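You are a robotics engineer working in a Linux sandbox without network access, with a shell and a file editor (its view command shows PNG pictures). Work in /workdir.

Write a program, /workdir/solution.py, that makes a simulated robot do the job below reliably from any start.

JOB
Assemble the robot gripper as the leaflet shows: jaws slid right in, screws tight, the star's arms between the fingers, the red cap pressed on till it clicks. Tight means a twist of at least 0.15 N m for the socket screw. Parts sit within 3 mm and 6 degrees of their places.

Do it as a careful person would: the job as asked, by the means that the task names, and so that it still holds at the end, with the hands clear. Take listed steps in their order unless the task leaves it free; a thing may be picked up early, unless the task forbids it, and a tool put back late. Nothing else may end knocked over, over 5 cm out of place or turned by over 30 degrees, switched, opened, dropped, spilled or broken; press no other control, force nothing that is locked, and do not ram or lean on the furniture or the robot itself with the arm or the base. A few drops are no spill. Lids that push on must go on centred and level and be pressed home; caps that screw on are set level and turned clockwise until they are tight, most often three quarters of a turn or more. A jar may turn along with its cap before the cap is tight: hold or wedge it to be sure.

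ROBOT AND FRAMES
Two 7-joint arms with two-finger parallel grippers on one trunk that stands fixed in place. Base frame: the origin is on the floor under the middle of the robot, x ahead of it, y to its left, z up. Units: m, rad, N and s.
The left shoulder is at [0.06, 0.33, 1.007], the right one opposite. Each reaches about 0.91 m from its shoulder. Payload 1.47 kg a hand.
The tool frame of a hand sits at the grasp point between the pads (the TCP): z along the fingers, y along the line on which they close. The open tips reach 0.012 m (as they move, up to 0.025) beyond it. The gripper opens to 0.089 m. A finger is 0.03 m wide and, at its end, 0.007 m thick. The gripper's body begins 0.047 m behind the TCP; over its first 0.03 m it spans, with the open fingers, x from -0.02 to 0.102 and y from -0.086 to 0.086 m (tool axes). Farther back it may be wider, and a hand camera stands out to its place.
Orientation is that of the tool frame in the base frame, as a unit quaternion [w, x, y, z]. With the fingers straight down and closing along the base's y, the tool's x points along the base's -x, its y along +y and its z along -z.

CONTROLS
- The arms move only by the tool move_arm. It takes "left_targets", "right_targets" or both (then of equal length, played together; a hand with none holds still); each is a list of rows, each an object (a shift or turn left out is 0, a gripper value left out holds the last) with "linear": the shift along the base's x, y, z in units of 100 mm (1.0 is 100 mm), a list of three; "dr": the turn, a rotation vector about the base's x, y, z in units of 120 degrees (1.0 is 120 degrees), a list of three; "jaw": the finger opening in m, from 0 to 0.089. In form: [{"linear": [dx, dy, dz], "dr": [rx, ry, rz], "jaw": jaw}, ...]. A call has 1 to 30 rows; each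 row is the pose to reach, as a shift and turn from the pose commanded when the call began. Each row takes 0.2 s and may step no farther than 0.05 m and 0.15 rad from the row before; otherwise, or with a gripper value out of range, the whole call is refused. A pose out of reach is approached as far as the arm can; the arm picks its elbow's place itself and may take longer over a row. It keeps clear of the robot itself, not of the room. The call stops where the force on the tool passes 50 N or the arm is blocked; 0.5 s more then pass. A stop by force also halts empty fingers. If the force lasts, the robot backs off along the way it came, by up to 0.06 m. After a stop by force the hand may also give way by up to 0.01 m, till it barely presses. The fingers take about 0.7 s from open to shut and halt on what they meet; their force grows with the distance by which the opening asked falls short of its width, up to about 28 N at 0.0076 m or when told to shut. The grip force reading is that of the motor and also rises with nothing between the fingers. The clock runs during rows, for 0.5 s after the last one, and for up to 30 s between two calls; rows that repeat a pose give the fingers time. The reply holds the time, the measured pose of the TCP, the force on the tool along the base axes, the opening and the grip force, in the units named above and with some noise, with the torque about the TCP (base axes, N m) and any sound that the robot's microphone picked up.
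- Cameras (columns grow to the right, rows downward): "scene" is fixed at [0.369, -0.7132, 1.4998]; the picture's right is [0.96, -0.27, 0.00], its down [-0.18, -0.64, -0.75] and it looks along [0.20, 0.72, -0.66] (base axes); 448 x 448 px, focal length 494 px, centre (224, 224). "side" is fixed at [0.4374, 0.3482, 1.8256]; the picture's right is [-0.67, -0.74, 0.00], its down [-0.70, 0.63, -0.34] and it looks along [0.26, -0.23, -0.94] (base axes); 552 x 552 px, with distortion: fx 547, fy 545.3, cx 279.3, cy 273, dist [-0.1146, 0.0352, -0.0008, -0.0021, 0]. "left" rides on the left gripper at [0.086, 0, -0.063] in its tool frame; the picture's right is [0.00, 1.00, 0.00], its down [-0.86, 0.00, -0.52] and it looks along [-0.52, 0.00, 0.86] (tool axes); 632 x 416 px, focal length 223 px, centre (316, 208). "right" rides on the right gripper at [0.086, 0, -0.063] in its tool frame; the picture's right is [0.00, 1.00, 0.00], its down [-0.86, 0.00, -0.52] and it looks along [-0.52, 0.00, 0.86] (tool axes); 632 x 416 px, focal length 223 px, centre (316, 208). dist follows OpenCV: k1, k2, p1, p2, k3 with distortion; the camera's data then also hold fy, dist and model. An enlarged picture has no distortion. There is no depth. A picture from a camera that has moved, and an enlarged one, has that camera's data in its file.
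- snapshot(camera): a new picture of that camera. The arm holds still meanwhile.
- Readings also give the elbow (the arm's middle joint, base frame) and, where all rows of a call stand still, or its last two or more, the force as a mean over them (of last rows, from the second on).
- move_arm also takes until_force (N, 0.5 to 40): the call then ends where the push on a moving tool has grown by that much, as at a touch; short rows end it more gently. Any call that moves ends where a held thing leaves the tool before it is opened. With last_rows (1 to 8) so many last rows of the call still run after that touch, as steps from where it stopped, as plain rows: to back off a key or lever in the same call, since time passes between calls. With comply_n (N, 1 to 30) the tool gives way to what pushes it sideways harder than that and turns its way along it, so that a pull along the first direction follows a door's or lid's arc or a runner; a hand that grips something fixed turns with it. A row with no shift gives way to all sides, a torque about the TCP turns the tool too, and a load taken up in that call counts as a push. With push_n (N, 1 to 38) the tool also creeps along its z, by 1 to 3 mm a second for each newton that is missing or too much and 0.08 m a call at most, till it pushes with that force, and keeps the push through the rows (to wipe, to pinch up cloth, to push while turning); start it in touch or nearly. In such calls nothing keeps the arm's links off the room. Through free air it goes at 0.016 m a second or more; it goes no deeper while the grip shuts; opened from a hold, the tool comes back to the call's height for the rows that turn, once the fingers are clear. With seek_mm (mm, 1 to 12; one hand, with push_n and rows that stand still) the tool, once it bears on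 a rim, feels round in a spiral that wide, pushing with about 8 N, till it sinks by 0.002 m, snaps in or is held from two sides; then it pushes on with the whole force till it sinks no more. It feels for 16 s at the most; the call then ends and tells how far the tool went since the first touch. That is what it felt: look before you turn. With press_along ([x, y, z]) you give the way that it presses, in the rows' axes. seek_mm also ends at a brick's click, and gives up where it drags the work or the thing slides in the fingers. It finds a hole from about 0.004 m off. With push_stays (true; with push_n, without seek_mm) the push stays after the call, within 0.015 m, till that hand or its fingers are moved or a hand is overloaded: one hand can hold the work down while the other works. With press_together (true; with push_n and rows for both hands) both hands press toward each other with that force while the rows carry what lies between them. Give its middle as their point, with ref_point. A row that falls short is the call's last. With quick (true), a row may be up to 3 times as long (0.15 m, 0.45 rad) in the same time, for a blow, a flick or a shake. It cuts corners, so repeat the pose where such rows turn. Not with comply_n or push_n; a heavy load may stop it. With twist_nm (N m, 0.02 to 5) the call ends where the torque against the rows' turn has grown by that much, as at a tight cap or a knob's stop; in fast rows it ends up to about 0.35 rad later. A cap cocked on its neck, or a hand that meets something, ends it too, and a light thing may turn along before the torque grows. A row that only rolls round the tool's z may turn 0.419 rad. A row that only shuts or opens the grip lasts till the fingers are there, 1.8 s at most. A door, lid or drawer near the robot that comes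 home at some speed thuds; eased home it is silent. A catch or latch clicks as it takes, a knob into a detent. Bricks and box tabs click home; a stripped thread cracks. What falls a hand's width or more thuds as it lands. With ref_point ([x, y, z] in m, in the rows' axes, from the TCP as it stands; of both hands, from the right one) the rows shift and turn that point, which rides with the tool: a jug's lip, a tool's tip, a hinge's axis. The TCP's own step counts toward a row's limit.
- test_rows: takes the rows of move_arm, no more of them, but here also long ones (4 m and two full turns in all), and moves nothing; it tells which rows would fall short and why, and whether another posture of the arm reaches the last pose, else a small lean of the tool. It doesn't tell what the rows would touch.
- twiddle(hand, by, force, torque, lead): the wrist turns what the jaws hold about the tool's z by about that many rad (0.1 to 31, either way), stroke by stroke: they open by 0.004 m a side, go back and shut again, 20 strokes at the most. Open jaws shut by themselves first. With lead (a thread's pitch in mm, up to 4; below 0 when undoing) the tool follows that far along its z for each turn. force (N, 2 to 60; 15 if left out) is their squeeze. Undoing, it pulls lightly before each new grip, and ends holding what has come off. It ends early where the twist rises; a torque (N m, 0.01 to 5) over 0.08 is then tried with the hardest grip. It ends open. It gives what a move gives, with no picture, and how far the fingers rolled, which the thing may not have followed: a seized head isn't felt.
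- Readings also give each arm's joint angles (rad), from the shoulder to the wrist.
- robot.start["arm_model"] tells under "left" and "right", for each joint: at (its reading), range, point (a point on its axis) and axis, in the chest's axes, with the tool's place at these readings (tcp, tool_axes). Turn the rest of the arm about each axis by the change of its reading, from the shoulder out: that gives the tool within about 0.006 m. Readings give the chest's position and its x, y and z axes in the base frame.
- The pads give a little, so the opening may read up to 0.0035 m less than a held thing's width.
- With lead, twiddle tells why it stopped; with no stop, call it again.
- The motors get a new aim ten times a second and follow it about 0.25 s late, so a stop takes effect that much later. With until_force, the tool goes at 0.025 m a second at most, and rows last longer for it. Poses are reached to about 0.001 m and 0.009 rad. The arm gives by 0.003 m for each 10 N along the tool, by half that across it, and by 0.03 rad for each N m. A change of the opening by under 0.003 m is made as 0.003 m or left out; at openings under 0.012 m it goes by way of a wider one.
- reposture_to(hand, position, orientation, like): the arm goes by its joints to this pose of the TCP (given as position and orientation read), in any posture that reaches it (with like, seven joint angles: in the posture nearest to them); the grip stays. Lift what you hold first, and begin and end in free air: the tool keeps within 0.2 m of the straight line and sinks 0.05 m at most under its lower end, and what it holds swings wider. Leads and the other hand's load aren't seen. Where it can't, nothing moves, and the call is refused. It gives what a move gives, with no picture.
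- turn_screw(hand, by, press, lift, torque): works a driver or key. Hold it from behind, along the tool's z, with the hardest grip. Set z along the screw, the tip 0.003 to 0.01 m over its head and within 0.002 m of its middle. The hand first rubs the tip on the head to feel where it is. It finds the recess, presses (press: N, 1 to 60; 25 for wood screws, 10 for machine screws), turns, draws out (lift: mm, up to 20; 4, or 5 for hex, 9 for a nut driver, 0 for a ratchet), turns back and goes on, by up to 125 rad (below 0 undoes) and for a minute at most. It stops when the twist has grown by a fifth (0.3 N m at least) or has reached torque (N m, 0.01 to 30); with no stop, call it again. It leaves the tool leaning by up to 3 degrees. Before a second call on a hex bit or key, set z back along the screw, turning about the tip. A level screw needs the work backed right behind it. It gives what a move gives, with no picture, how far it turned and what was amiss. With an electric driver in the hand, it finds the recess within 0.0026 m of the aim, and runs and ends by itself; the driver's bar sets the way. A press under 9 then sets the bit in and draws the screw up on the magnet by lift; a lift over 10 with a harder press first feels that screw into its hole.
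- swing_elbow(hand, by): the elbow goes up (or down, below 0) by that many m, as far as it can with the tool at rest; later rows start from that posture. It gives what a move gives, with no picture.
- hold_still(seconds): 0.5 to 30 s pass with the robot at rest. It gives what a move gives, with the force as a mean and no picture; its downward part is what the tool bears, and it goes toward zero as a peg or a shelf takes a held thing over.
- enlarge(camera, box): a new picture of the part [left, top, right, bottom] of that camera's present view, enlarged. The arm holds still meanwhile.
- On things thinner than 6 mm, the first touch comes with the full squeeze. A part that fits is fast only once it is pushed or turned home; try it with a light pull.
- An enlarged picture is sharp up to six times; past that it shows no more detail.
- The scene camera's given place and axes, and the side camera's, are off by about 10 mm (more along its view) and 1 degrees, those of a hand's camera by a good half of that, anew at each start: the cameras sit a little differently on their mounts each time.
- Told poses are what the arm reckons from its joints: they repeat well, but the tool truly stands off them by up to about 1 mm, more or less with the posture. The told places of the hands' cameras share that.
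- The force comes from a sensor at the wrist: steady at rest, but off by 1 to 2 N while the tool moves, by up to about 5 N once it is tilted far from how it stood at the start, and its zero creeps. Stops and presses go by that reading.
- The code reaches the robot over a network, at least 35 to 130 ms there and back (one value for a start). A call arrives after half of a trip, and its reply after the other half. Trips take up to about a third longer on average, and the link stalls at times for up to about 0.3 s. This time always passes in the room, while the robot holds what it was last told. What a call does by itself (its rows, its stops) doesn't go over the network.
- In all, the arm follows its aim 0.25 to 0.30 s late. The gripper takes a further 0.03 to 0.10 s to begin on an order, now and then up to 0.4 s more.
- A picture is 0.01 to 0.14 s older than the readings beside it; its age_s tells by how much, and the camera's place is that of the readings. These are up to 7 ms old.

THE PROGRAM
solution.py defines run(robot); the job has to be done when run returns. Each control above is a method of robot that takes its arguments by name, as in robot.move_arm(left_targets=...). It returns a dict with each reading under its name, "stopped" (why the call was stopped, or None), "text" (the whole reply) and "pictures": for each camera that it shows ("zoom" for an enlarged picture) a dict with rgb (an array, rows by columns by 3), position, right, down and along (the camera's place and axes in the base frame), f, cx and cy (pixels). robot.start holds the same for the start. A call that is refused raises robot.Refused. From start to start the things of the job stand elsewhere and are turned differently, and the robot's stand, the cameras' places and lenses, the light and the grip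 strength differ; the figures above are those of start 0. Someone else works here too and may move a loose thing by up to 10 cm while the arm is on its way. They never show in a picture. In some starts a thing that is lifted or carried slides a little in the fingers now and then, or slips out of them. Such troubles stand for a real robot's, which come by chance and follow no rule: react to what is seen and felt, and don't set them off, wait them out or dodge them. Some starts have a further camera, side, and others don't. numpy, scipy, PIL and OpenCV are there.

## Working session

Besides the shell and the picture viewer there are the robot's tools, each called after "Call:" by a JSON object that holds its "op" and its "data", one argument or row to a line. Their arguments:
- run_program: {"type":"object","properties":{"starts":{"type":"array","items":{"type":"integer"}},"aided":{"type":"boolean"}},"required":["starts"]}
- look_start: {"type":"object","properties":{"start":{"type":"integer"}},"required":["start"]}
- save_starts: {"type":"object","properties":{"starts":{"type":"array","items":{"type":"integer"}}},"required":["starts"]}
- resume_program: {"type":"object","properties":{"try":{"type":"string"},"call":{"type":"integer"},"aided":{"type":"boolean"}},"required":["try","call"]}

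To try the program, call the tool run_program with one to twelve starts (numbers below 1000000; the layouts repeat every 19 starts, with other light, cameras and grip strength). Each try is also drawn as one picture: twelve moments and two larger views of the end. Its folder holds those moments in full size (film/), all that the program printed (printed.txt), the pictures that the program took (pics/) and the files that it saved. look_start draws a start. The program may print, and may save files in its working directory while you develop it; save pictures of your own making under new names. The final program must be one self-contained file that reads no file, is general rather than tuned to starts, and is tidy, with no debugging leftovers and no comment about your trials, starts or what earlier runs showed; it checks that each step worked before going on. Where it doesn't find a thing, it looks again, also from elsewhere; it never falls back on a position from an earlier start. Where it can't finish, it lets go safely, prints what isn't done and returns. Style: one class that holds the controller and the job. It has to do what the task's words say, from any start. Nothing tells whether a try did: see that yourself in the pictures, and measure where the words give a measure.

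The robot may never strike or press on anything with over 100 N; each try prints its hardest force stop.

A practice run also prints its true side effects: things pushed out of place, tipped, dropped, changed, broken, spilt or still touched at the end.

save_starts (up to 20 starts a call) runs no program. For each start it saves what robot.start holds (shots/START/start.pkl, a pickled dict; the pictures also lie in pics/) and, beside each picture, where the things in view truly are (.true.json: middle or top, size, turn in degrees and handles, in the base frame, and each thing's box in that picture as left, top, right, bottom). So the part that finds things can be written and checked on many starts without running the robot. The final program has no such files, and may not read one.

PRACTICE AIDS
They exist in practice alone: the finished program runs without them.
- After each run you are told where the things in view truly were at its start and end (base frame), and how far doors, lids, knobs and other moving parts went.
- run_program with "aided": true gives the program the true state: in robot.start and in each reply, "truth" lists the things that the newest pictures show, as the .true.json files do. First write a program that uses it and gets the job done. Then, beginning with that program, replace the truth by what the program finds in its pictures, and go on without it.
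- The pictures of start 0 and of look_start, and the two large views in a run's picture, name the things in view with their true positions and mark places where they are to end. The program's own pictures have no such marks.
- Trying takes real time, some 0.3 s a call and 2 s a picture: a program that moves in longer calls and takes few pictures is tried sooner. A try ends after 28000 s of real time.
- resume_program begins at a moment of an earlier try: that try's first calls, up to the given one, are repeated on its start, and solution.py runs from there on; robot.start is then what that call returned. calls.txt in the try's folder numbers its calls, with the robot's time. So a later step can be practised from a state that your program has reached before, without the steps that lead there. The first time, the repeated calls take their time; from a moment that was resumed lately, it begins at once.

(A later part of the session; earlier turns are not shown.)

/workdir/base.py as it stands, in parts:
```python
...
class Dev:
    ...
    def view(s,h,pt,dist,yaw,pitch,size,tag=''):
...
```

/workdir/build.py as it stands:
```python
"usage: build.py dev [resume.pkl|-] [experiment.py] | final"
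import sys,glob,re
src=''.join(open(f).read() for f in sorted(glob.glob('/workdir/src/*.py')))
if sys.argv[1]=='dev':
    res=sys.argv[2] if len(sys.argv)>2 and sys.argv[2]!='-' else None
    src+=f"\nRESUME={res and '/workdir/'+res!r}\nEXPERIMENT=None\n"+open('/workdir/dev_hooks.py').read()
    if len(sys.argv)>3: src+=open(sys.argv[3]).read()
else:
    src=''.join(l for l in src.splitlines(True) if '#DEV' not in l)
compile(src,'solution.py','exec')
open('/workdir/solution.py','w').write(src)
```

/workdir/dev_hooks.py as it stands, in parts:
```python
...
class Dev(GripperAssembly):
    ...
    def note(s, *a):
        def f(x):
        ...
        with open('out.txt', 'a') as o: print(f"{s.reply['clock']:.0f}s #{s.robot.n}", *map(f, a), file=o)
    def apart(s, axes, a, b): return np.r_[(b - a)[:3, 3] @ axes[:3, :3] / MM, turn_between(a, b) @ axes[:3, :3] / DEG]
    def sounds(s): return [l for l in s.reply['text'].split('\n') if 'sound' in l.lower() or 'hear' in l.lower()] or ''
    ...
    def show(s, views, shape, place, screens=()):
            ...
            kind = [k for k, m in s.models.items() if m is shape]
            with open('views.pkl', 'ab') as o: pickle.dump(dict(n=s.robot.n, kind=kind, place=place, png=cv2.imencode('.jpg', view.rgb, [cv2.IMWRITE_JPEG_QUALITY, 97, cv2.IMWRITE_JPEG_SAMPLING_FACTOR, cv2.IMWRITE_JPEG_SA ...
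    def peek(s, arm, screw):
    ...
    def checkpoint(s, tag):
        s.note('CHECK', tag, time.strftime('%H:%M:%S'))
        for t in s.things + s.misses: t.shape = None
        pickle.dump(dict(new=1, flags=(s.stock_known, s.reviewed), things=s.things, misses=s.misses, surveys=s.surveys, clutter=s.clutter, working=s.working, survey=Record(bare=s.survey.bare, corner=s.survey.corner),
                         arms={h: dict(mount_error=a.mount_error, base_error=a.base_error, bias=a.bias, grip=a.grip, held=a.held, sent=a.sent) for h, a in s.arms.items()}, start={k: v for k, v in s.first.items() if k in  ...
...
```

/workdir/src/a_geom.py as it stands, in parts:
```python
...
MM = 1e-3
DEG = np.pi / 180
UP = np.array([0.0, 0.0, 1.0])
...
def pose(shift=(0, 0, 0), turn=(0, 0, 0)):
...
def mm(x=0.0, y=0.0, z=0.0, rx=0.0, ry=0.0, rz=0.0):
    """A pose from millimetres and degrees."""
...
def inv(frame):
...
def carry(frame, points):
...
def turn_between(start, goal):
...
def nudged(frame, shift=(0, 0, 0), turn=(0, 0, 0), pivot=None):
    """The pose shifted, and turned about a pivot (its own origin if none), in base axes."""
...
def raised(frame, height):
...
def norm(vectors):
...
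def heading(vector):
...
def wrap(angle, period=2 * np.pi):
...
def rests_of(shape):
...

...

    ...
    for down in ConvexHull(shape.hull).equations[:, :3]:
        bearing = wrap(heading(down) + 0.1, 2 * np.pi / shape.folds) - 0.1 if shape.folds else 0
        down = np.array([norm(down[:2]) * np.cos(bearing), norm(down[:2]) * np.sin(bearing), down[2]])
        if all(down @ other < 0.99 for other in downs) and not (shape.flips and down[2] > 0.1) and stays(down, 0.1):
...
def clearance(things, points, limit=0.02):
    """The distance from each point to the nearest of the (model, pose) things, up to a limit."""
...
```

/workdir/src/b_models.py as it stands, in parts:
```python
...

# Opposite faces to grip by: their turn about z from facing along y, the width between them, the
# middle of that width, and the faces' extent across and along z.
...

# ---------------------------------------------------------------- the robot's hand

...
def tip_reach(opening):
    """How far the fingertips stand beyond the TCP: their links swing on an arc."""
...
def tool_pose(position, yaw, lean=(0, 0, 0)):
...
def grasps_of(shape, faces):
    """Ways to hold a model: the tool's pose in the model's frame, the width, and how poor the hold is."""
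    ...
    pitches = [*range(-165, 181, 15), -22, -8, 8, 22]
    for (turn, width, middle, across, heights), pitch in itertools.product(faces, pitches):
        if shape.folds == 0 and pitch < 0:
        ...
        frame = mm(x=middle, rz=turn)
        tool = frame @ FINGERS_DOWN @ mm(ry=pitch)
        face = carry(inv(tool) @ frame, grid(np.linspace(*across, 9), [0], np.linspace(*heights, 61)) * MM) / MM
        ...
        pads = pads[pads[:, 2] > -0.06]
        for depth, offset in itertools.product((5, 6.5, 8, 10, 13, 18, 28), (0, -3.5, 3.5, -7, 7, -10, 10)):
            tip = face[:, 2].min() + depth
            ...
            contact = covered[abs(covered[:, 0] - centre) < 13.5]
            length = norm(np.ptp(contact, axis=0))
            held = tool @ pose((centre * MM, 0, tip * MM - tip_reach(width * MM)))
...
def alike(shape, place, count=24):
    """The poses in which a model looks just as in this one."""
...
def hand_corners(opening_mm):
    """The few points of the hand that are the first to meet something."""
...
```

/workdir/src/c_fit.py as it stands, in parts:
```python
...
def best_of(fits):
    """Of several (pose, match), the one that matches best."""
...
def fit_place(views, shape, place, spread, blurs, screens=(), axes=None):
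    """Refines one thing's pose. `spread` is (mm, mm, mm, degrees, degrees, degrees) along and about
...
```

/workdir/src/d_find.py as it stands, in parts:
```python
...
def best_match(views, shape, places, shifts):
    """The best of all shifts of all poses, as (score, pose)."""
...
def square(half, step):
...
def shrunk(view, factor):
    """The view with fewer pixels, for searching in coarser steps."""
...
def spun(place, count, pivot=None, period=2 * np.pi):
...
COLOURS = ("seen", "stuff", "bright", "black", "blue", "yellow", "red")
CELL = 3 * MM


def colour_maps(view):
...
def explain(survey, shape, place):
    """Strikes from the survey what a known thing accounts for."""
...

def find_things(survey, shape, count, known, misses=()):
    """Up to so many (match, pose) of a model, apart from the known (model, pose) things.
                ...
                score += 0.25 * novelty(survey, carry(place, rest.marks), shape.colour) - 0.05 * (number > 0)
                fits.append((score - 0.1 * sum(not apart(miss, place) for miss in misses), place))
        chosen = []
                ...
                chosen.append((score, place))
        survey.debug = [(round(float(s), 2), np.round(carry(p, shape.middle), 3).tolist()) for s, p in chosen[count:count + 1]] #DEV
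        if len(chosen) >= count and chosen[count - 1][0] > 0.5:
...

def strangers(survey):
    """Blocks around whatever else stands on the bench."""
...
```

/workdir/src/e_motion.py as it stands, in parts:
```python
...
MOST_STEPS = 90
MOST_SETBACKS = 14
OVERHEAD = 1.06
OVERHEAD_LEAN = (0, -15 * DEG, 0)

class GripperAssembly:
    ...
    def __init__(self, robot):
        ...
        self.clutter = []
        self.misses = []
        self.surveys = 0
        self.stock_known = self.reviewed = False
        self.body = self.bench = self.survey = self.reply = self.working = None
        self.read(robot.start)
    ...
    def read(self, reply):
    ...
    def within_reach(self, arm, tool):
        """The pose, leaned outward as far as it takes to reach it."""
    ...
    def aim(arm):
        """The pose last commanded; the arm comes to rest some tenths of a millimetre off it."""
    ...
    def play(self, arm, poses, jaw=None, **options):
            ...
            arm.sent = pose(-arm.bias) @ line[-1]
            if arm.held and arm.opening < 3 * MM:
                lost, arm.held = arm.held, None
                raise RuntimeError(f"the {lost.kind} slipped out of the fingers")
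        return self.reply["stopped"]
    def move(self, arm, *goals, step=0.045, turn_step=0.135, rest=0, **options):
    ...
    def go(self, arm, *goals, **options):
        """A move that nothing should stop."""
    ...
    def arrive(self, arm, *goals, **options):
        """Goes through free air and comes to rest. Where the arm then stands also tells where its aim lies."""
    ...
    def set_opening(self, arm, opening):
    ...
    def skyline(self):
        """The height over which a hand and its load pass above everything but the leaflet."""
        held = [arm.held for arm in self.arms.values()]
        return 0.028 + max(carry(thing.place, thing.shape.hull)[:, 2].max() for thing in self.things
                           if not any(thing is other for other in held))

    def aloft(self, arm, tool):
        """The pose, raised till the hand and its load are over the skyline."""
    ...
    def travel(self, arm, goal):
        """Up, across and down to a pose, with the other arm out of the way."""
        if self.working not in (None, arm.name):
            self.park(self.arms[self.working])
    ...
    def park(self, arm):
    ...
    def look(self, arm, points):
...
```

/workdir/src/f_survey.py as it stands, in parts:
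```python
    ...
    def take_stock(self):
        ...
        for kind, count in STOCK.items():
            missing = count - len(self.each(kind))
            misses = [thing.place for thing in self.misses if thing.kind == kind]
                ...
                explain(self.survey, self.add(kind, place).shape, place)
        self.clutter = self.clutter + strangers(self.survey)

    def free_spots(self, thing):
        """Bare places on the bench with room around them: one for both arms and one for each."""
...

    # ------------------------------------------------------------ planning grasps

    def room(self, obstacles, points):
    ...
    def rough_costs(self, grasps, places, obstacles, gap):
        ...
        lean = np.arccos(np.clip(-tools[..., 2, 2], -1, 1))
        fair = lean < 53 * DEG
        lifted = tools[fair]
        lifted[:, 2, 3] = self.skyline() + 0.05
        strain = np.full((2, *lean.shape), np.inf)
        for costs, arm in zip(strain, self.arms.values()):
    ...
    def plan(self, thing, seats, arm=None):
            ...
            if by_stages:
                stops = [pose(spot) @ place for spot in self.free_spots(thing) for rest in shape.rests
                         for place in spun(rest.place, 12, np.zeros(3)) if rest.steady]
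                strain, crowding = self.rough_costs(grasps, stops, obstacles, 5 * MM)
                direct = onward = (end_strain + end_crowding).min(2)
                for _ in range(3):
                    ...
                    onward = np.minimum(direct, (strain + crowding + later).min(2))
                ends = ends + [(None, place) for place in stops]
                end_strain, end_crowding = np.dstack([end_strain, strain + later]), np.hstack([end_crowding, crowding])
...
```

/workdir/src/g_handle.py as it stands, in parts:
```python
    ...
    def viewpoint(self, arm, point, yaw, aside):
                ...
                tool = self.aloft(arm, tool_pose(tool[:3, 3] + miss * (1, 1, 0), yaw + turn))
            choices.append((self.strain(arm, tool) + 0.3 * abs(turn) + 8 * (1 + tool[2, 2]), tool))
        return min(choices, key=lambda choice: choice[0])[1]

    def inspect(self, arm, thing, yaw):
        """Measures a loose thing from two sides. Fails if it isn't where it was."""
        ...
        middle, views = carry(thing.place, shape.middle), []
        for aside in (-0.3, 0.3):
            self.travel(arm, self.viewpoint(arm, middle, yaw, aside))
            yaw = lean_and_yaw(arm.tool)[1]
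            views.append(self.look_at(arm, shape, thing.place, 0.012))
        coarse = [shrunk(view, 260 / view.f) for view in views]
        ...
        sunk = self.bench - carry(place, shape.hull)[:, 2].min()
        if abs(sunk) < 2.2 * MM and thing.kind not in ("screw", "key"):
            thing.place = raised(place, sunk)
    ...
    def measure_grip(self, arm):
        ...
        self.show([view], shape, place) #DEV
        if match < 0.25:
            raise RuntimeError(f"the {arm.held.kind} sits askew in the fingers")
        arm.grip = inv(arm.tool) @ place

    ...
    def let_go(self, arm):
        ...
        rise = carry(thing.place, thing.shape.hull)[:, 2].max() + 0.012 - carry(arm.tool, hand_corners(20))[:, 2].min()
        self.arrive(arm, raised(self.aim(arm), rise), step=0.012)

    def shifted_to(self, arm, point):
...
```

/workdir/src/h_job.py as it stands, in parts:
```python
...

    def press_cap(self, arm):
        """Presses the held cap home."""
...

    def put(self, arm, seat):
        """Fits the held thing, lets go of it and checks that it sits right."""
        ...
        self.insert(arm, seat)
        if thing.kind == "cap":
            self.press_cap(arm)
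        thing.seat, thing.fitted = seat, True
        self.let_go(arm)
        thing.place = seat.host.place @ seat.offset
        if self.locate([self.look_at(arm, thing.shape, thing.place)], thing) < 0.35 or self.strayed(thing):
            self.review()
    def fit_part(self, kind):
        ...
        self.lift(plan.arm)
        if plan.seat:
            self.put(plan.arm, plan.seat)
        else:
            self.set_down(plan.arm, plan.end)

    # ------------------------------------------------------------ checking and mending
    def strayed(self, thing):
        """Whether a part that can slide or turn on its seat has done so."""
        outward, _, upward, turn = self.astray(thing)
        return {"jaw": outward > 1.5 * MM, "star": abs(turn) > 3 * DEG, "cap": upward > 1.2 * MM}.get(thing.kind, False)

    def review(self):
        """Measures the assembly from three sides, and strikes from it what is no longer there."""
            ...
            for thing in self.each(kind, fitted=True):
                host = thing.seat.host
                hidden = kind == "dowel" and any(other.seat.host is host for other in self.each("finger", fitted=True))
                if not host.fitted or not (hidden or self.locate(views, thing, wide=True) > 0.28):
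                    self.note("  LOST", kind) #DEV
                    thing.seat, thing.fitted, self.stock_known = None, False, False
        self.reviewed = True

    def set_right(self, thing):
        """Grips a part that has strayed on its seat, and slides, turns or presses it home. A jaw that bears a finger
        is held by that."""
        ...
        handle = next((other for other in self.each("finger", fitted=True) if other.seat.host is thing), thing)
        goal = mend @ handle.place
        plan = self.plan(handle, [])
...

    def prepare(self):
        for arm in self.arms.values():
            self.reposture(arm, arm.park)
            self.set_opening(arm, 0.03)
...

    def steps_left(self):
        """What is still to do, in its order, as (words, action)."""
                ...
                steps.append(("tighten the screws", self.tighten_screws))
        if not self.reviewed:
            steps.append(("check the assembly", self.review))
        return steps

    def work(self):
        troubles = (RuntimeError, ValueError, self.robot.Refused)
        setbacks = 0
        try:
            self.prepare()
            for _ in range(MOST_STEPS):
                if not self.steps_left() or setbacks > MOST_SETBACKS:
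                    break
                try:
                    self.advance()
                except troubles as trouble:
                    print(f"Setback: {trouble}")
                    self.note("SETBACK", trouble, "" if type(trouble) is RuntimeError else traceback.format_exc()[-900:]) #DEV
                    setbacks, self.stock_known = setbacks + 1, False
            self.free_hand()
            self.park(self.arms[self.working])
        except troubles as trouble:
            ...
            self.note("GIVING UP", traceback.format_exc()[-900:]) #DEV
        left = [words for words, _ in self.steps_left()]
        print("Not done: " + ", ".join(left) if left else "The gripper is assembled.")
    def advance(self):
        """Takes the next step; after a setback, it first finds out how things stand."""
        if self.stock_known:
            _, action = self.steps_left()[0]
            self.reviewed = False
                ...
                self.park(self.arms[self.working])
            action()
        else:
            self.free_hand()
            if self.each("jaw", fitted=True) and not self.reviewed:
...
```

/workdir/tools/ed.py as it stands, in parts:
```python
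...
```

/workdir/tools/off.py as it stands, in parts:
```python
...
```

```bash
cd /workdir && cat > /tmp/p1.py <<'EOF'
exec(open('tools/ed.py').read())
rep(E,'''            if arm.held and arm.opening < 3 * MM:
                lost, arm.held = arm.held, None
''','''            if arm.held and (arm.opening < 3 * MM or "left the tool" in (stopped or "")):
                lost, arm.held = arm.held, None
                self.set_opening(arm, arm.opening + 5 * MM)
''')
rep(E,'MOST_SETBACKS = 14','MOST_SETBACKS = 5')
rep(E,'''        self.misses = []
        self.surveys = 0
''','''        self.misses = []
        self.surveys = self.setbacks = 0
''')
rep(F,'''        lifted = tools[fair]
        lifted[:, 2, 3] = self.skyline() + 0.05
''','''        lifted = raised(tools[fair], 0.085)
''')
rep(G,'''        self.arrive(arm, raised(self.aim(arm), rise), step=0.012)
''','''        clear = raised(self.aim(arm), rise)
        self.arrive(arm, clear, self.aloft(arm, clear), step=0.012)
''')
rep(G,'''        if match < 0.25:
            raise RuntimeError(f"the {thing.kind} is not where it was")
        tool = start''','''        if match < 0.33:
            raise RuntimeError(f"the {thing.kind} is not where it was")
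        tool = start''')
EOF
python3 /tmp/p1.py; cat > tools/mc.py <<'EOF'
exec(open('tools/st.py').read())
import multiprocessing as mp, copy
Off.note=lambda s,*a:None
STATE={'sleeve':53,'piston':134,'jaw':230,'cover':249,'dowel':307,'finger':385,'screw':449,'star':871,'cap':891}
def one(a):
    kind,bx,by,N=a; rng=np.random.default_rng(int(bx*1000)+len(kind)); j=state('021_start2',STATE[kind])
    sh=pose((bx-j.body.place[0,3],by-j.body.place[1,3],0))
    for t in j.things: t.place=sh@t.place
    j.clutter=[(m,sh@p) for m,p in j.clutter]; j.survey.corner=j.survey.corner+sh[:3,3]
    t=j.each(kind,fitted=False)[0]; out=[]
    while len(out)<N:
        k=rng.integers(len(t.shape.rests)); r=rng.uniform(0.03,0.17); a=rng.uniform(0,7)
        p=pose(j.body.place[:3,3]+(r*np.cos(a),r*np.sin(a),0),UP*rng.uniform(0,7))@t.shape.rests[k].place
        for z in (0,12,75,85):
            q=raised(p,z*MM); c=clearance(j.scene(t),carry(raised(q,0.8*MM),t.shape.skin))
            foot=carry(q,t.shape.middle); foot[2]=j.bench+z*MM-MM
            if c.min()>0 and (z==0 or clearance(j.scene(t),foot[None])[0]<0): break
        else: continue
        t.place=q; t0=time.process_time()
        try: pl=j.plan(t,j.seats(kind)); c=pl.cost
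        except RuntimeError: c=np.inf
        out.append((kind,bx,by,k,z,r,np.degrees(wrap(a)),c,time.process_time()-t0,q))
    return out
if __name__=='__main__':
    kinds=sys.argv[2:] or list(STATE)
    with mp.Pool() as P: R=sum(P.map(one,[(k,x,y,int(sys.argv[1])) for k in kinds for x,y in ((.46,-.1),(.56,0),(.66,.05),(.71,-.05))],1),[])
    pickle.dump(R,open('/tmp/mc.pkl','wb'))
    for k in kinds:
        r=[x for x in R if x[0]==k]; print(k,len(r),'bad',sum(np.isinf(x[7]) for x in r),'cost>8',sum(8<x[7]<np.inf for x in r),'t %.1f'%np.mean([x[8] for x in r]),[(x[1],int(x[3]),x[4],round(x[5]*1000),round(x[6])) for x in r if np.isinf(x[7])][:12])
EOF
nproc; time OMP_NUM_THREADS=1 python3 tools/mc.py 8
```

```text
2
sleeve 32 bad 17 cost>8 1 t 2.0 [(0.46, 1, 0, 130, -160), (0.46, 1, 0, 154, 79), (0.46, 1, 0, 125, 31), (0.56, 1, 0, 144, 71), (0.56, 1, 0, 142, -172), (0.56, 1, 0, 164, 78), (0.56, 1, 0, 154, 128), (0.56, 1, 0, 149, 56), (0.66, 1, 12, 78, 114), (0.66, 1, 0, 166, -159), (0.66, 1, 0, 112, 59), (0.66, 1, 0, 133, -155)]
piston 32 bad 12 cost>8 0 t 1.4 [(0.46, 1, 85, 50, 41), (0.46, 1, 0, 154, 79), (0.56, 1, 85, 36, -147), (0.56, 1, 0, 142, -172), (0.56, 1, 0, 149, 56), (0.56, 1, 0, 153, 15), (0.56, 1, 0, 164, 38), (0.66, 1, 85, 49, 138), (0.66, 1, 0, 155, -2), (0.71, 1, 0, 149, -22), (0.71, 1, 0, 162, -12), (0.71, 1, 0, 145, -152)]
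jaw 32 bad 22 cost>8 0 t 4.1 [(0.46, 2, 0, 140, -132), (0.46, 2, 0, 144, 66), (0.46, 4, 0, 136, 135), (0.56, 1, 0, 157, -23), (0.56, 6, 0, 98, -6), (0.56, 3, 0, 120, 27), (0.56, 4, 0, 106, 75), (0.56, 2, 0, 135, -106), (0.56, 4, 0, 107, 78), (0.66, 6, 85, 46, -58), (0.66, 4, 0, 153, -115), (0.66, 6, 0, 111, 6)]
cover 32 bad 18 cost>8 0 t 0.7 [(0.46, 1, 0, 88, -84), (0.46, 1, 0, 100, -171), (0.46, 1, 85, 33, 59), (0.56, 1, 0, 108, 32), (0.56, 1, 0, 139, 179), (0.56, 1, 0, 140, -139), (0.56, 1, 0, 135, 169), (0.56, 1, 0, 142, -83), (0.66, 1, 0, 148, -112), (0.66, 1, 0, 131, -65), (0.66, 1, 0, 129, -79), (0.71, 1, 0, 124, -17)]
dowel 32 bad 16 cost>8 0 t 6.3 [(0.46, 0, 12, 68, 153), (0.46, 1, 12, 61, 155), (0.46, 1, 0, 88, -84), (0.56, 1, 0, 108, 32), (0.56, 1, 0, 139, 179), (0.56, 1, 12, 67, -43), (0.56, 1, 12, 65, 32), (0.56, 1, 0, 140, -139), (0.66, 1, 12, 66, -155), (0.66, 1, 0, 148, -112), (0.71, 1, 0, 124, -17), (0.71, 1, 0, 156, 126)]
finger 32 bad 7 cost>8 0 t 3.6 [(0.56, 5, 0, 154, 128), (0.56, 5, 0, 149, 56), (0.66, 5, 0, 155, -2), (0.71, 5, 0, 149, -22), (0.71, 1, 0, 159, 26), (0.71, 1, 0, 153, 32), (0.71, 4, 0, 162, -12)]
screw 32 bad 23 cost>8 0 t 3.6 [(0.46, 1, 12, 61, 155), (0.46, 1, 85, 51, 56), (0.46, 1, 0, 168, -142), (0.46, 2, 0, 88, -84), (0.46, 2, 0, 100, -171), (0.56, 2, 0, 108, 32), (0.56, 1, 12, 66, -151), (0.56, 2, 0, 139, 179), (0.56, 1, 12, 67, -43), (0.56, 2, 0, 140, -139), (0.56, 2, 0, 135, 169), (0.66, 1, 0, 148, -112)]
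star 32 bad 15 cost>8 0 t 0.6 [(0.46, 1, 0, 144, 105), (0.46, 1, 0, 124, 4), (0.46, 1, 0, 170, 89), (0.56, 1, 0, 161, 62), (0.56, 1, 0, 159, 1), (0.56, 1, 0, 169, -144), (0.56, 1, 0, 153, -22), (0.66, 0, 0, 119, 28), (0.66, 1, 0, 136, -92), (0.66, 1, 0, 170, 132), (0.71, 1, 0, 166, -5), (0.71, 0, 0, 167, 1)]
cap 32 bad 24 cost>8 0 t 2.4 [(0.46, 3, 0, 146, 108), (0.46, 3, 0, 107, -151), (0.46, 3, 0, 153, 108), (0.46, 3, 0, 142, 40), (0.46, 1, 0, 140, -132), (0.46, 3, 0, 148, 73), (0.56, 3, 0, 98, -6), (0.56, 1, 0, 120, 27), (0.56, 2, 0, 103, 18), (0.56, 2, 0, 159, 116), (0.56, 2, 0, 106, 75), (0.56, 1, 85, 40, -160)]
real	7m15.384s
user	12m46.198s
sys	1m12.153s
```

```bash
cd /workdir && cat > /tmp/p2.py <<'EOF'
exec(open('tools/ed.py').read())
rep(A,"if shape.folds else 0\n        down","if shape.folds else np.pi\n        down")
sub(B,"# Opposite faces to grip by","# ---------------------------------------------------------------- the robot's hand",'''# Opposite faces to grip by: a frame midway between them with its y across, the width between them,
# and the faces' extent along that frame's x and z.
GRIP_FACES = {
    "sleeve": [(mm(), 47.2, (0, 0), (1, 23.5))],
    "piston": [(mm(), 13.9, (0, 0), (45, 87)), (mm(), 37.7, (0, 0), (1, 22))],
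    "jaw": [(mm(), 19.8, (-13, 22), (9, 30.5)), (mm(4.5, rz=90), 37.9, (-9, 9), (19, 30.5)),
            (mm(rz=90), 46.9, (-8, 8), (0, 17)), (mm(z=15.45, rx=90), 30.9, (-13, 22), (-9, 9))],
    "cover": [(mm(), 24, (0, 0), (3, 14))],
    "dowel": [(mm(), 10, (0, 0), (1, 21)), (mm(z=11, rx=90), 22, (-3, 3), (-3, 3))],
    "finger": [(mm(), 23.8, (3, 14), (2, 60)), (mm(0.2, rz=90), 39.6, (-11, 11), (0, 12.5)),
               (mm(11.15, rz=90), 17.7, (-11, 11), (14, 40))],
    "screw": [(mm(), 13, (0, 0), (20, 27.5)), (mm(z=13.9, rx=90), 27.8, (-3, 3), (-3, 3))],
    "star": [(mm(rz=a), 20.2, (0, 0), (4, 13.5)) for a in (0, 30)],
    "cap": [(mm(), 20, (0, 0), (0, 12.8))],
    "key": [(mm(rz=90), 76, (-5, 5), (109, 119)), (mm(rz=90), 5.9, (0, 0), (60, 75))],
}


''')
sub(B,"    for (turn, width, middle, across, heights), pitch","        tool = frame @",'''    offsets = [side * offset for side in (1, -1) for offset in (3.5, 7, 10, 13, 15.5, 18)[:3 if shape.folds else 6]]
    for (frame, width, across, heights), pitch in itertools.product(faces, pitches):
        if shape.folds == 0 and (pitch < 0 if across == (0, 0) else pitch != 90):
            continue
''')
rep(B,"(0, -3.5, 3.5, -7, 7, -10, 10)","[0, *offsets]")
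rep(B,"length = norm(np.ptp(contact, axis=0))","length = norm(np.ptp(contact, axis=0)) if len(contact) else 0")
rep(F,"lean < 53 * DEG","lean < 77 * DEG")
rep(F,'''                stops = [pose(spot) @ place for spot in self.free_spots(thing) for rest in shape.rests
                         for place in spun(rest.place, 12, np.zeros(3)) if rest.steady]
                strain, crowding = self.rough_costs(grasps, stops, obstacles, 5 * MM)
''','''                stops = self.stops(thing)
                strain, crowding = self.rough_costs(grasps, [place for _, place in stops], obstacles, 5 * MM)
''')
rep(F,"ends = ends + [(None, place) for place in stops]","ends = ends + stops")
rep(F,'''    # ------------------------------------------------------------ planning grasps
''','''    def stops(self, thing):
        """Where a thing can be left to be gripped anew, as (seat, place): on the bench or, a screw, in the rack."""
        stops = [(None, pose(spot) @ place) for spot in self.free_spots(thing) for rest in thing.shape.rests
                 for place in spun(rest.place, 12, np.zeros(3)) if rest.steady]
        for rack in self.each("rack") if thing.kind == "screw" else ():
            for hole in rack.shape.solids[0].holes:
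                seat = Record(kind="screw", host=rack, offset=hole.at @ mm(z=4), depth=18 * MM)
                if clearance(self.scene(rack), carry(rack.place @ hole.at, UP * 0.025)[None])[0] > 0.01:
                    stops += [(seat, place) for place in alike(thing.shape, rack.place @ seat.offset, 12)]
        return stops

    # ------------------------------------------------------------ planning grasps
''')
EOF
python3 /tmp/p2.py; cat > /tmp/q.py <<'EOF'
exec(open('tools/st.py').read())
j=job()
for k in GRIP_FACES:
    t=time.time(); g=grasps_of(j.models[k],GRIP_FACES[k]); print(k,len(g),'%.1fs'%(time.time()-t),[(np.round(-r.place[2,:3],2).tolist(),r.steady) for r in j.models[k].rests])
EOF
python3 /tmp/q.py
```

```text
sleeve 1534 0.6s [([-0.0, -0.0, -1.0], np.True_), ([-1.0, 0.0, -0.0], np.True_)]
piston 2214 1.1s [([-0.0, -0.0, -1.0], np.True_), ([-0.99, 0.0, 0.16], np.True_)]
jaw 6990 2.7s [([-0.0, -0.0, -1.0], np.True_), ([-0.0, -0.0, 1.0], np.True_), ([-0.82, 0.0, 0.57], np.True_), ([1.0, 0.0, -0.0], np.True_), ([0.0, 0.98, 0.21], np.True_), ([0.0, -0.98, 0.21], np.True_), ([-1.0, 0.0, -0.0], np.False_)]
cover 268 0.3s [([-0.0, -0.0, -1.0], np.True_), ([-0.0, -0.0, 1.0], np.True_)]
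dowel 1618 0.5s [([-0.0, -0.0, -1.0], np.True_), ([-1.0, 0.0, -0.0], np.True_)]
finger 5140 2.3s [([-0.0, -0.0, -1.0], np.True_), ([-0.0, -0.0, 1.0], np.False_), ([0.0, 1.0, -0.0], np.True_), ([0.0, -1.0, -0.0], np.True_), ([1.0, 0.0, -0.0], np.True_), ([-0.92, -0.0, 0.4], np.True_)]
screw 992 0.5s [([-0.0, -0.0, -1.0], np.False_), ([-0.99, 0.0, -0.13], np.True_), ([-0.0, -0.0, 1.0], np.True_)]
star 538 1.1s [([-0.0, -0.0, -1.0], np.True_), ([-0.0, -0.0, 1.0], np.True_)]
cap 1194 0.4s [([-0.0, -0.0, -1.0], np.True_), ([-1.0, 0.0, -0.0], np.True_), ([-0.71, 0.0, 0.7], np.False_), ([-0.0, -0.0, 1.0], np.True_)]
key 2938 2.6s [([-0.0, -0.0, -1.0], np.False_), ([-0.0, -1.0, -0.06], np.True_), ([0.95, -0.0, -0.31], np.False_), ([0.0, -0.13, 0.99], np.True_), ([-0.0, -0.38, 0.92], np.True_), ([-0.0, -0.61, 0.79], np.False_)]
```

```bash
cd /workdir && sed -i 's/k=rng.integers(len(t.shape.rests));/k=rng.choice([i for i,q in enumerate(t.shape.rests) if i and q.steady]);/' tools/mc.py && time OMP_NUM_THREADS=1 timeout 560 python3 tools/mc.py 3 sleeve piston jaw dowel finger screw cap
```

```text
sleeve 12 bad 1 cost>8 3 t 5.9 [(0.71, 1, 0, 148, 1)]
piston 12 bad 2 cost>8 0 t 3.2 [(0.71, 1, 0, 148, 1), (0.71, 1, 0, 153, 32)]
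jaw 12 bad 1 cost>8 0 t 8.6 [(0.71, 3, 0, 98, -8)]
dowel 12 bad 3 cost>8 9 t 11.8 [(0.46, 1, 0, 89, 76), (0.66, 1, 12, 69, 104), (0.71, 1, 12, 67, 59)]
finger 12 bad 2 cost>8 0 t 4.6 [(0.71, 5, 0, 149, -22), (0.71, 3, 0, 159, 26)]
screw 12 bad 9 cost>8 1 t 6.5 [(0.46, 1, 12, 68, 153), (0.46, 2, 75, 61, 155), (0.56, 2, 0, 108, 32), (0.56, 1, 12, 66, -151), (0.66, 1, 12, 69, 94), (0.66, 1, 12, 63, 31), (0.71, 1, 85, 34, -174), (0.71, 2, 0, 124, -17), (0.71, 1, 12, 66, 105)]
cap 12 bad 1 cost>8 6 t 3.9 [(0.71, 1, 0, 98, -8)]
real	4m52.908s
user	8m25.350s
sys	1m2.139s
```

```bash
cd /workdir && cat > tools/pl.py <<'EOF'
exec(open('tools/st.py').read())
STATE={'sleeve':53,'piston':134,'jaw':230,'cover':249,'dowel':307,'finger':385,'screw':449,'star':871,'cap':891}
def setup(kind,bx,by,k,dx,dy,yaw,z=0):
    j=state('021_start2',STATE[kind]); sh=pose((bx-j.body.place[0,3],by-j.body.place[1,3],0))
    for t in j.things: t.place=sh@t.place
    j.clutter=[(m,sh@p) for m,p in j.clutter]; j.survey.corner=j.survey.corner+sh[:3,3]
    t=j.each(kind,fitted=False)[0]; t.place=pose(j.body.place[:3,3]+(dx,dy,z),UP*yaw*DEG)@t.shape.rests[k].place
    return j,t
def tell(j,t,p):
    g=p.grasp; ob=j.scene(t); a=p.start@g.tool; b=p.end@g.tool
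    print(' ->',p.arm.name,'cost %.1f hold %.2f depth %.1f width %.0f gap %.1f'%(p.cost,g.cost,g.depth/MM,g.width/MM,p.gap/MM),'lean %.0f(cam %.1f) %.0f(cam %.1f)'%(np.arccos(-a[2,2])/DEG,a[2,0],np.arccos(-b[2,2])/DEG,b[2,0]),'strain %.2f %.2f'%(j.strain(p.arm,a),j.strain(p.arm,b)),'crowd %.2f %.2f'%(j.exact_crowding(g,p.start,ob,p.gap),j.exact_crowding(g,p.end,ob,2.5*MM)),'to',p.seat and p.seat.host.kind,p.end[2,:3].round(1))
if __name__=='__main__':
  for a in eval(sys.argv[1]):
    j,t=setup(*a); t0=time.time()
    try: tell(j,t,j.plan(t,j.seats(t.kind)))
    except RuntimeError as e: print(e)
    print(a,'%.1fs'%(time.time()-t0))
EOF
python3 tools/pl.py "[('dowel',.56,0,1,-.14,0,30),('dowel',.56,0,1,0,.14,100),('screw',.56,0,1,-.14,0,30),('cap',.56,0,1,-.14,0,30)]"
```

```text
  plan pass 0.005 1618 0 inf
  plan pass 0.0025 1618 0 inf
  plan pass 0.004 1618 5 8.737887092241099
  plan pass 0.002 1618 2 8.737887092241099
 -> left cost 8.7 hold 2.99 depth 6.5 width 10 gap 4.0 lean 60(cam 0.9) 30(cam -0.5) strain 0.48 0.01 crowd 0.27 0.38 to None [0. 0. 1.]
('dowel', 0.56, 0, 1, -0.14, 0, 30) 12.7s
  plan pass 0.005 1618 0 inf
  plan pass 0.0025 1618 0 inf
  plan pass 0.004 1618 8 11.211853261648496
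  plan pass 0.002 1618 4 11.211853261648496
 -> left cost 11.2 hold 0.88 depth 5.0 width 10 gap 4.0 lean 15(cam -0.3) 15(cam -0.3) strain 0.66 0.09 crowd 0.46 0.45 to None [ 1. -0.  0.]
('dowel', 0.56, 0, 1, 0, 0.14, 100) 10.5s
  plan pass 0.005 992 8 4.866330917549048
 -> left cost 4.9 hold 1.24 depth 8.0 width 13 gap 5.0 lean 61(cam 0.9) 22(cam -0.4) strain 0.49 0.10 crowd 0.50 0.96 to finger [0. 0. 1.]
('screw', 0.56, 0, 1, -0.14, 0, 30) 4.3s
  plan pass 0.005 1194 2 3.3888858670545607
 -> left cost 3.4 hold 0.76 depth 8.0 width 20 gap 5.0 lean 45(cam 0.7) 45(cam -0.7) strain 0.42 0.05 crowd 0.21 0.41 to piston [ 0. -0.  1.]
('cap', 0.56, 0, 1, -0.14, 0, 30) 2.0s
```

```bash
cd /workdir && sed -i 's/lean < 77 \* DEG/lean < 92 * DEG/' src/f_survey.py && python3 tools/pl.py "[('dowel',.56,0,1,-.14,0,30),('dowel',.56,0,1,0,.14,100),('dowel',.71,0,1,0,.14,60),('screw',.56,0,1,0,.14,100),('screw',.66,0,1,.12,0,0),('screw',.56,0,2,-.14,0,30),('cap',.56,0,3,-.14,0,30)]" | grep -v pass
```

```text
 -> left cost 8.7 hold 2.99 depth 6.5 width 10 gap 4.0 lean 60(cam 0.9) 30(cam -0.5) strain 0.48 0.01 crowd 0.27 0.38 to None [0. 0. 1.]
('dowel', 0.56, 0, 1, -0.14, 0, 30) 15.0s
 -> left cost 11.2 hold 0.88 depth 5.0 width 10 gap 4.0 lean 15(cam -0.3) 15(cam -0.3) strain 0.66 0.09 crowd 0.46 0.45 to None [ 1. -0.  0.]
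('dowel', 0.56, 0, 1, 0, 0.14, 100) 17.0s
 -> left cost 10.4 hold 1.12 depth 5.0 width 22 gap 4.0 lean 0(cam -0.0) 0(cam -0.0) strain 0.03 0.18 crowd 0.28 0.16 to None [ 1. -0.  0.]
('dowel', 0.71, 0, 1, 0, 0.14, 60) 10.4s
 -> right cost 7.7 hold 1.04 depth 5.0 width 13 gap 4.0 lean 7(cam -0.1) 7(cam -0.1) strain 0.18 0.40 crowd 0.46 0.47 to None [ 1.  -0.   0.1]
('screw', 0.56, 0, 1, 0, 0.14, 100) 8.1s
there is no way to take hold of the screw
('screw', 0.66, 0, 1, 0.12, 0, 0) 9.4s
there is no way to take hold of the screw
('screw', 0.56, 0, 2, -0.14, 0, 30) 9.1s
 -> left cost 8.7 hold 2.11 depth 5.0 width 20 gap 4.0 lean 30(cam -0.5) 60(cam 0.9) strain 0.19 0.24 crowd 0.49 0.23 to None [ 1. -0.  0.]
('cap', 0.56, 0, 3, -0.14, 0, 30) 5.9s
```

```bash
cd /workdir && cat > /tmp/q.py <<'EOF'
__name__='x'
exec(open('tools/pl.py').read())
j,t=setup('dowel',.56,0,1,-.14,0,30); G=grasps_of(t.shape,GRIP_FACES['dowel']); ob=j.scene(t)
ends=[p for s in j.seats('dowel') for p in alike(t.shape,j.release_place(s))]
es,ec=j.rough_costs(G,ends,ob,2.5*MM); ss,sc=j.rough_costs(G,alike(t.shape,t.place),ob,5*MM)
for i,g in enumerate(G):
    p=np.arccos(-g.tool[2,2])/DEG
    if abs(p-90)<1 and g.width<.015 and i%2==0 and g.tool[2,3]>.022 and g.depth<.009: print(round(p),g.depth,g.tool[:3,3]/MM,'%.2f'%g.cost,ss[:,i].min(),sc[i].min(),es[:,i].min(),ec[i].min())
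j,t=setup('screw',.66,0,1,.12,0,0); G=grasps_of(t.shape,GRIP_FACES['screw']); ob=j.scene(t); S=alike(t.shape,t.place)
ss,sc=j.rough_costs(G,S,ob,4*MM); print(np.isfinite(ss).any((0,2)).sum(),np.isfinite(ss+sc).any((0,2)).sum())
for a in j.arms.values(): print(a.shoulder,a.upper,a.fore,a.length,a.wrist_offset)
for x in (.74,.76,.78,.8,.84,.88): print(x,[round(float(j.strain(j.arms['left'],raised(tool_pose((x,0,.765),np.pi-.4,(-.4*l*DEG,-.9*l*DEG,0)),h))),2) for l in (0,8,15,22,30,45,60) for h in (0,.085)])
EOF
python3 /tmp/q.py
```

```text
90 0.005 [19.954  0.    24.   ] 1.20 0.2470818750148268 inf 2.4742369890165463 inf
90 0.005 [19.954  0.    26.5  ] 1.78 0.24537547968409307 inf 2.474099210328112 inf
90 0.005 [19.954  0.    29.   ] 2.74 0.2436804639461296 inf 2.473963867909764 0.3891315996736877
514 2
[0.06  0.33  1.007] 0.29761945500924497 0.35116141587594724 0.24676983 0.07602285921928154
[ 0.06  -0.33   1.007] 0.29766882604666545 0.35119101639990735 0.24673310000000004 0.07598539790372882
0.74 [inf, inf, inf, inf, 0.14, 0.11, 0.56, 0.2, inf, 1.44, inf, 1.32, inf, inf]
0.76 [inf, inf, inf, inf, 0.37, 0.47, 0.34, 0.14, inf, 0.94, inf, inf, inf, inf]
0.78 [inf, inf, inf, inf, inf, inf, 0.31, 0.22, 1.59, 0.58, inf, inf, inf, inf]
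0.8 [inf, inf, inf, inf, inf, inf, inf, inf, 0.86, 0.36, inf, inf, inf, inf]
0.84 [inf, inf, inf, inf, inf, inf, inf, inf, inf, inf, inf, inf, inf, inf]
0.88 [inf, inf, inf, inf, inf, inf, inf, inf, inf, inf, inf, inf, inf, inf]
```

```bash
cd /workdir && cat > /tmp/p3.py <<'EOF'
exec(open('tools/ed.py').read())
rep(B,"(5, 6.5, 8, 10, 13, 18, 28)","(4, 5, 6.5, 8, 10, 13, 18, 28)[width > 10:]")
rep(B,'''"screw": [(mm(), 13, (0, 0), (20, 27.5)), (mm(z=13.9''','''"screw": [(mm(), 13, (0, 0), (20, 27.5)), (mm(), 8, (0, 0), (1, 19)), (mm(z=13.9''')
EOF
python3 /tmp/p3.py; python3 - <<'EOF'
import glob,re,collections,numpy as np
F=collections.defaultdict(list); I=collections.defaultdict(list)
for f in glob.glob('/workdir/runs/0[12]*/out.txt'):
    for l in open(f):
        m=re.search(r'found (\w+) ([\d.]+)',l)
        if m: F[m[1]].append(float(m[2]))
        m=re.search(r'inspect (\w+) \[.*\] ([\d.]+)',l)
        if m: I[m[1]].append(float(m[2]))
for k in F: print(k,len(F[k]),np.quantile(F[k],[0,.05,.25,.5,1]).round(2),len(I[k]),np.quantile(I[k] or [0],[0,.1,.5,1]).round(2))
EOF
python3 tools/pl.py "[('dowel',.56,0,1,-.14,0,30),('dowel',.56,0,1,0,.14,100),('dowel',.71,0,1,0,.14,60),('screw',.56,0,2,-.14,0,30)]" | grep -v pass
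```

```text
rack 4 [0.91 0.91 0.91 0.92 0.95] 0 [0. 0. 0. 0.]
holder 4 [0.82 0.83 0.85 0.86 0.87] 0 [0. 0. 0. 0.]
key 35 [0.78 0.8  0.82 0.87 0.95] 10 [0.5  0.51 0.68 0.71]
star 35 [0.95 0.95 1.   1.01 1.03] 2 [0.74 0.74 0.74 0.75]
piston 5 [0.78 0.78 0.79 0.79 0.82] 4 [0.43 0.45 0.52 0.54]
finger 102 [0.66 0.69 0.72 0.75 0.83] 7 [0.61 0.62 0.64 0.7 ]
jaw 34 [0.79 0.82 0.82 0.85 0.9 ] 14 [0.65 0.66 0.7  0.73]
sleeve 5 [0.87 0.88 0.9  0.94 0.98] 7 [0.48 0.49 0.6  0.69]
cover 21 [0.83 0.85 0.86 0.87 0.91] 3 [0.69 0.7  0.72 0.73]
cap 35 [0.95 0.96 0.96 1.01 1.08] 2 [0.82 0.82 0.84 0.87]
screw 103 [0.54 0.56 0.62 0.65 0.72] 9 [0.63 0.73 0.81 0.83]
dowel 76 [0.47 0.5  0.82 0.9  1.  ] 8 [0.51 0.52 0.58 0.61]
 -> left cost 7.7 hold 2.74 depth 4.0 width 10 gap 5.0 lean 0(cam -0.0) 90(cam 1.0) strain 0.60 0.46 crowd 0.58 0.60 to jaw [0. 0. 1.]
('dowel', 0.56, 0, 1, -0.14, 0, 30) 20.8s
 -> right cost 9.3 hold 0.21 depth 4.0 width 10 gap 4.0 lean 0(cam -0.0) 0(cam -0.0) strain 0.16 0.67 crowd 0.59 0.58 to None [ 1. -0.  0.]
('dowel', 0.56, 0, 1, 0, 0.14, 100) 23.0s
 -> left cost 9.0 hold 1.12 depth 5.0 width 22 gap 4.0 lean 0(cam 0.0) 0(cam 0.0) strain 0.03 0.17 crowd 0.28 0.26 to None [ 1. -0.  0.]
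('dowel', 0.71, 0, 1, 0, 0.14, 60) 13.7s
 -> left cost 11.3 hold 0.41 depth 13.0 width 8 gap 4.0 lean 15(cam -0.3) 15(cam -0.3) strain 0.17 0.02 crowd 0.09 0.09 to None [ 0.  0. -1.]
('screw', 0.56, 0, 2, -0.14, 0, 30) 11.1s
```

```bash
cd /workdir && cat > /tmp/p4.py <<'EOF'
exec(open('tools/ed.py').read())
rep(D,'CELL = 3 * MM\n','CELL = 3 * MM\nSURE = 0.6\n')
sub(D,'def find_things(','    def apart(','''def find_things(survey, shape, count, known):
    """The (match, pose) of so many things of a model and of a few runners-up, apart from the known (model, pose)."""
''')
rep(D,"fits.append((score - 0.1 * sum(not apart(miss, place) for miss in misses), place))","fits.append((score, place))")
sub(D,"        survey.debug =","def strangers",'''        if len(chosen) >= count and chosen[count - 1][0] > SURE:
            break
    return chosen[:count + 4]


''')
rep(E,"        self.misses = []\n","")
sub(F,"            missing = count - len(self.each(kind))","        self.clutter = self.clutter + strangers",'''            for place in self.find(self.models[kind], count - len(self.each(kind))):
                explain(self.survey, self.add(kind, place).shape, place)
''')
rep(F,'''    def free_spots(self, thing):''','''    def find(self, shape, count):
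        """The poses of up to so many things in the survey. Doubtful finds are judged by a close look."""
        judged = []
        for match, place in find_things(self.survey, shape, count, self.scene()):
            if sum(score > SURE for score, _ in judged) == count:
                break
            first = match #DEV
            arm = min(self.arms.values(),
                      key=lambda arm: norm(place[:3, 3] - arm.shoulder) - 0.1 * (arm.name == self.working))
            if norm(place[:3, 3] - arm.shoulder) < REACH:
                if match <= SURE:
                    place, match = self.measure(arm, shape, place, np.pi, self.scene())
                judged.append((match, place))
            self.note("found", [k for k, m in self.models.items() if m is shape][0], first, match, place[:3, 3], place[2, 2]) #DEV
        return [place for match, place in sorted(judged, key=lambda each: -each[0])[:count] if match > 0.3]

    def free_spots(self, thing):''')
rep(E,"OVERHEAD = 1.06\n","REACH = 0.91\nOVERHEAD = 1.06\n")
sub(G,"    def inspect(self","        for aside in (-0.3",'''    def measure(self, arm, shape, place, yaw, others):
        """Looks closely at a loose thing from two sides. Gives its pose and the match."""
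        middle, views = carry(place, shape.middle), []
''')
sub(G,"            views.append(self.look_at(arm, shape, thing.place, 0.012))","        if abs(sunk)",'''            views.append(self.look_at(arm, shape, place, 0.012))
        coarse = [shrunk(view, 260 / view.f) for view in views]
        turns = [nudged(each, turn=UP * angle * DEG, pivot=middle) for angle in (-8, 0, 8)
                 for each in spun(place, 2, middle)]
        start = best_match(coarse, shape, turns, square(7.5 * MM, 1.5 * MM))[1]
        first = place #DEV
        place, match = best_of(fit_place(views, shape, each, (2, 2, 3, 0, 0, 4), (1.5, 0.7, 0.3), others)
                               for each in (start, place))
        leaning, better = fit_place(views, shape, place, (2, 2, 3, 8, 8, 4), (2, 1, 0.5, 0.3), others, pose(middle))
        self.note("  inspect", [k for k, m in self.models.items() if m is shape][0], (place - first)[:3, 3] / MM, match, better, norm(turn_between(place, leaning)) / DEG) #DEV
        self.show(views, shape, place) #DEV
        return (leaning, better) if match < 0.5 and better > match + 0.1 else (place, match)

    def inspect(self, arm, thing, yaw):
        """Measures a loose thing before it is taken. Fails if it isn't where it was."""
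        place, match = self.measure(arm, thing.shape, thing.place, yaw, self.scene(thing))
        if match < 0.3:
            raise RuntimeError(f"the {thing.kind} is not where it was")
        thing.place = place
        sunk = self.bench - carry(place, thing.shape.hull)[:, 2].min()
''')
# viewpoint keeps off the leaflet
rep(G,'''            choices.append((self.strain(arm, tool) + 0.3 * abs(turn) + 8 * (1 + tool[2, 2]), tool))
''','''            room = clearance(self.clutter, carry(tool, hand_corners(20)), 0.04).min()
            choices.append((self.strain(arm, tool) + 0.3 * abs(turn) + 8 * (1 + tool[2, 2]) - 100 * room, tool))
''')
# cap
sub(H,"    def press_cap(self","    def put(self",'''    def press(self, arm, force):
        """Presses straight down and eases off again. Tells whether something clicked."""
        self.move(arm, raised(self.aim(arm), -0.029), step=1 * MM, until_force=force)
        self.note("  press", arm.force, arm.tool[:3, 3], self.reply["stopped"], self.sounds()) #DEV
        heard = self.reply["text"].partition("heard:")[2]
        self.arrive(arm, arm.tool)
        return "snap" in heard or "click" in heard

    def press_cap(self, cap):
        """Presses a cap that has not clicked with the shut fingers, and feels whether it is home."""
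        arm = self.arms[self.working]
        top = carry(cap.seat.host.place @ cap.seat.offset, UP * cap.shape.high[2])
        tool = self.within_reach(arm, tool_pose(top + UP * 0.06, heading(top - arm.shoulder) + np.pi))
        tool[:3, 3] += top - carry(tool, UP * tip_reach(0))
        tool = raised(tool, 7 * MM * norm(tool[:2, 2]))
        self.set_opening(arm, 0)
        self.travel(arm, raised(tool, 0.03))
        self.take_bearings(arm)
        self.go(arm, raised(tool, 0.012))
        cap.tight = self.press(arm, 35) or (arm.tool - tool)[2, 3] < 2 * MM
        self.note("  pressed", cap.tight, (arm.tool - tool)[:3, 3] / MM) #DEV
        self.go(arm, raised(tool, 0.03))
        if not cap.tight:
            raise RuntimeError("the cap does not click")

''')
rep(H,'''        if thing.kind == "cap":
            self.press_cap(arm)
        thing.seat, thing.fitted = seat, True
''','''        thing.seat, thing.fitted = seat, True
        if thing.kind == "cap":
            thing.tight = self.press(arm, 30)
''')
rep(H,'''        if plan.seat:
            self.put(plan.arm, plan.seat)
        else:
            self.set_down(plan.arm, plan.end)
''','''        if not plan.seat:
            self.set_down(plan.arm, plan.end)
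        elif plan.seat.host.kind == "rack":
            self.insert(plan.arm, plan.seat)
            self.let_go(plan.arm)
        else:
            self.put(plan.arm, plan.seat)
''')
sub(H,"        outward, _, upward, turn = self.astray","    def review(",'''        outward, turn = self.astray(thing)[[0, 3]]
        return {"jaw": outward > 1.8 * MM, "star": abs(turn) > 3 * DEG}.get(thing.kind, False)

''')
sub(H,'''                host = thing.seat.host
                hidden''','''                    self.note("  LOST"''','''                host = thing.seat.host
                covered = self.finger_on(host if kind == "dowel" else thing)
                match = 0 if kind == "dowel" and covered else self.locate(views, thing, wide=True)
                if kind == "finger":
                    slide = self.astray(thing)[0] / MM
                    host.place = host.place @ mm(slide - np.clip(slide, -0.8, 0.8))
                if not host.fitted or not (covered or match > 0.28):
''')
rep(H,'''    def review(self):''','''    def finger_on(self, jaw):
        return next((finger for finger in self.each("finger", fitted=True) if finger.seat.host is jaw), None)

    def review(self):''')
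sub(H,'''        """Grips a part that has strayed''','''        goal = mend @''','''        """Grips a part that has strayed on its seat (a jaw by its finger) and slides or turns it home."""
        mend = thing.seat.host.place @ thing.seat.offset @ inv(thing.place)
        handle = self.finger_on(thing) or thing
''')
sub(H,'''        if thing.kind == "cap":
            self.press_cap(arm)
        else:''','''        self.let_go(arm)
        self.displace(thing, mend)''','''        self.move(arm, goal @ mm(-0.6 * (thing.kind == "jaw")) @ inv(arm.grip), step=1 * MM, until_force=6)
''')
rep(H,'''        if not self.reviewed:
            steps.append(("check''','''        steps += [("press the cap home", functools.partial(self.press_cap, cap))
                  for cap in self.each("cap", fitted=True) if not cap.tight]
        if not self.reviewed:
            steps.append(("check''')
sub(H,"    def work(self):","        left = [words",'''    def work(self):
        troubles = (RuntimeError, ValueError, self.robot.Refused)
        for _ in range(MOST_STEPS):
            if self.reply["clock"] > 3300: break #DEV
            if not self.steps_left() or self.setbacks > MOST_SETBACKS:
                break
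            try:
                self.advance()
            except troubles as trouble:
                print(f"Setback: {trouble}")
                self.note("SETBACK", trouble, "" if type(trouble) is RuntimeError else traceback.format_exc()[-900:]) #DEV
                self.setbacks, self.stock_known = self.setbacks + 1, False
        for finish in (self.free_hand, self.withdraw):
            with contextlib.suppress(*troubles):
                finish()
''')
sub(H,"        if self.stock_known:\n","            _, action",'''        if self.bench is None:
            self.prepare()
            return #DEV
        elif self.stock_known:
''')
rep(H,"            action()\n","            action()\n            self.setbacks = 0\n")
rep(H,'''    def prepare(self):
''','''    def prepare(self):
        self.things = []
''')
rep(H,'''    def steps_left(self):''','''    def withdraw(self):
        """Takes the working hand clear, empty."""
        arm = self.arms[self.working]
        if arm.held:
            self.move(arm, raised(self.aim(arm), -0.2), step=0.005, until_force=3)
            self.let_go(arm)
        self.park(arm)

    def steps_left(self):''')
rep(E,"self.body = self.bench = self.survey = self.reply = self.working = None",'self.body = self.bench = self.survey = self.reply = None\n        self.working = "left"')
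rep(E,"if self.working not in (None, arm.name):","if self.working != arm.name:")
s=open('dev_hooks.py').read().replace('s.things + s.misses','s.things').replace('misses=s.misses,','misses=[],'); open('dev_hooks.py','w').write(s)
EOF
python3 /tmp/p4.py && python3 build.py dev && grep -n "astray(" src/*.py | cut -c1-140
```

```text
src/h_job.py:113:            self.note("   turned", self.astray(screw) / MM, turned / DEG, bool(stopped), arm.force, arm.torque, ((arm.tool 
src/h_job.py:172:    def astray(thing):
src/h_job.py:248:        outward, turn = self.astray(thing)[[0, 3]]
src/h_job.py:267:                    slide = self.astray(thing)[0] / MM
src/h_job.py:281:        self.note("MEND", thing.kind, self.astray(thing) / MM) #DEV
```

```bash
cd /workdir && cat > /tmp/p5.py <<'EOF'
exec(open('tools/ed.py').read())
sub(E,"        return 0.028 + max(carry","    def aloft(",'''        tops = [carry(thing.place, thing.shape.hull)[:, 2].max() for thing in self.things
                if not any(thing is other for other in held)]
        return 0.028 + max(*tops, self.body.place[2, 3] + self.models["key"].high[2])

''')
EOF
python3 /tmp/p5.py; python3 build.py dev; python3 - <<'EOF'
import glob,json,collections
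T=collections.defaultdict(list)
for f in glob.glob('/workdir/shots/*/pics/*.true.json'):
    d=json.load(open(f)); d=d if isinstance(d,list) else d.get('things',d)
    for t in d: T[t['name']].append((t.get('foot_top_z') or [0,0])[1])
for k,v in T.items(): print(k,len(v),max(v))
EOF
```

```text
bronze guide sleeve 76 0.764
piston 76 0.851
blue chip cover 76 0.755
black base jaw 228 0.771
dowel pin 228 0.774
aluminium finger 228 0.802
brass pusher star 76 0.754
socket screw 228 0.772
```

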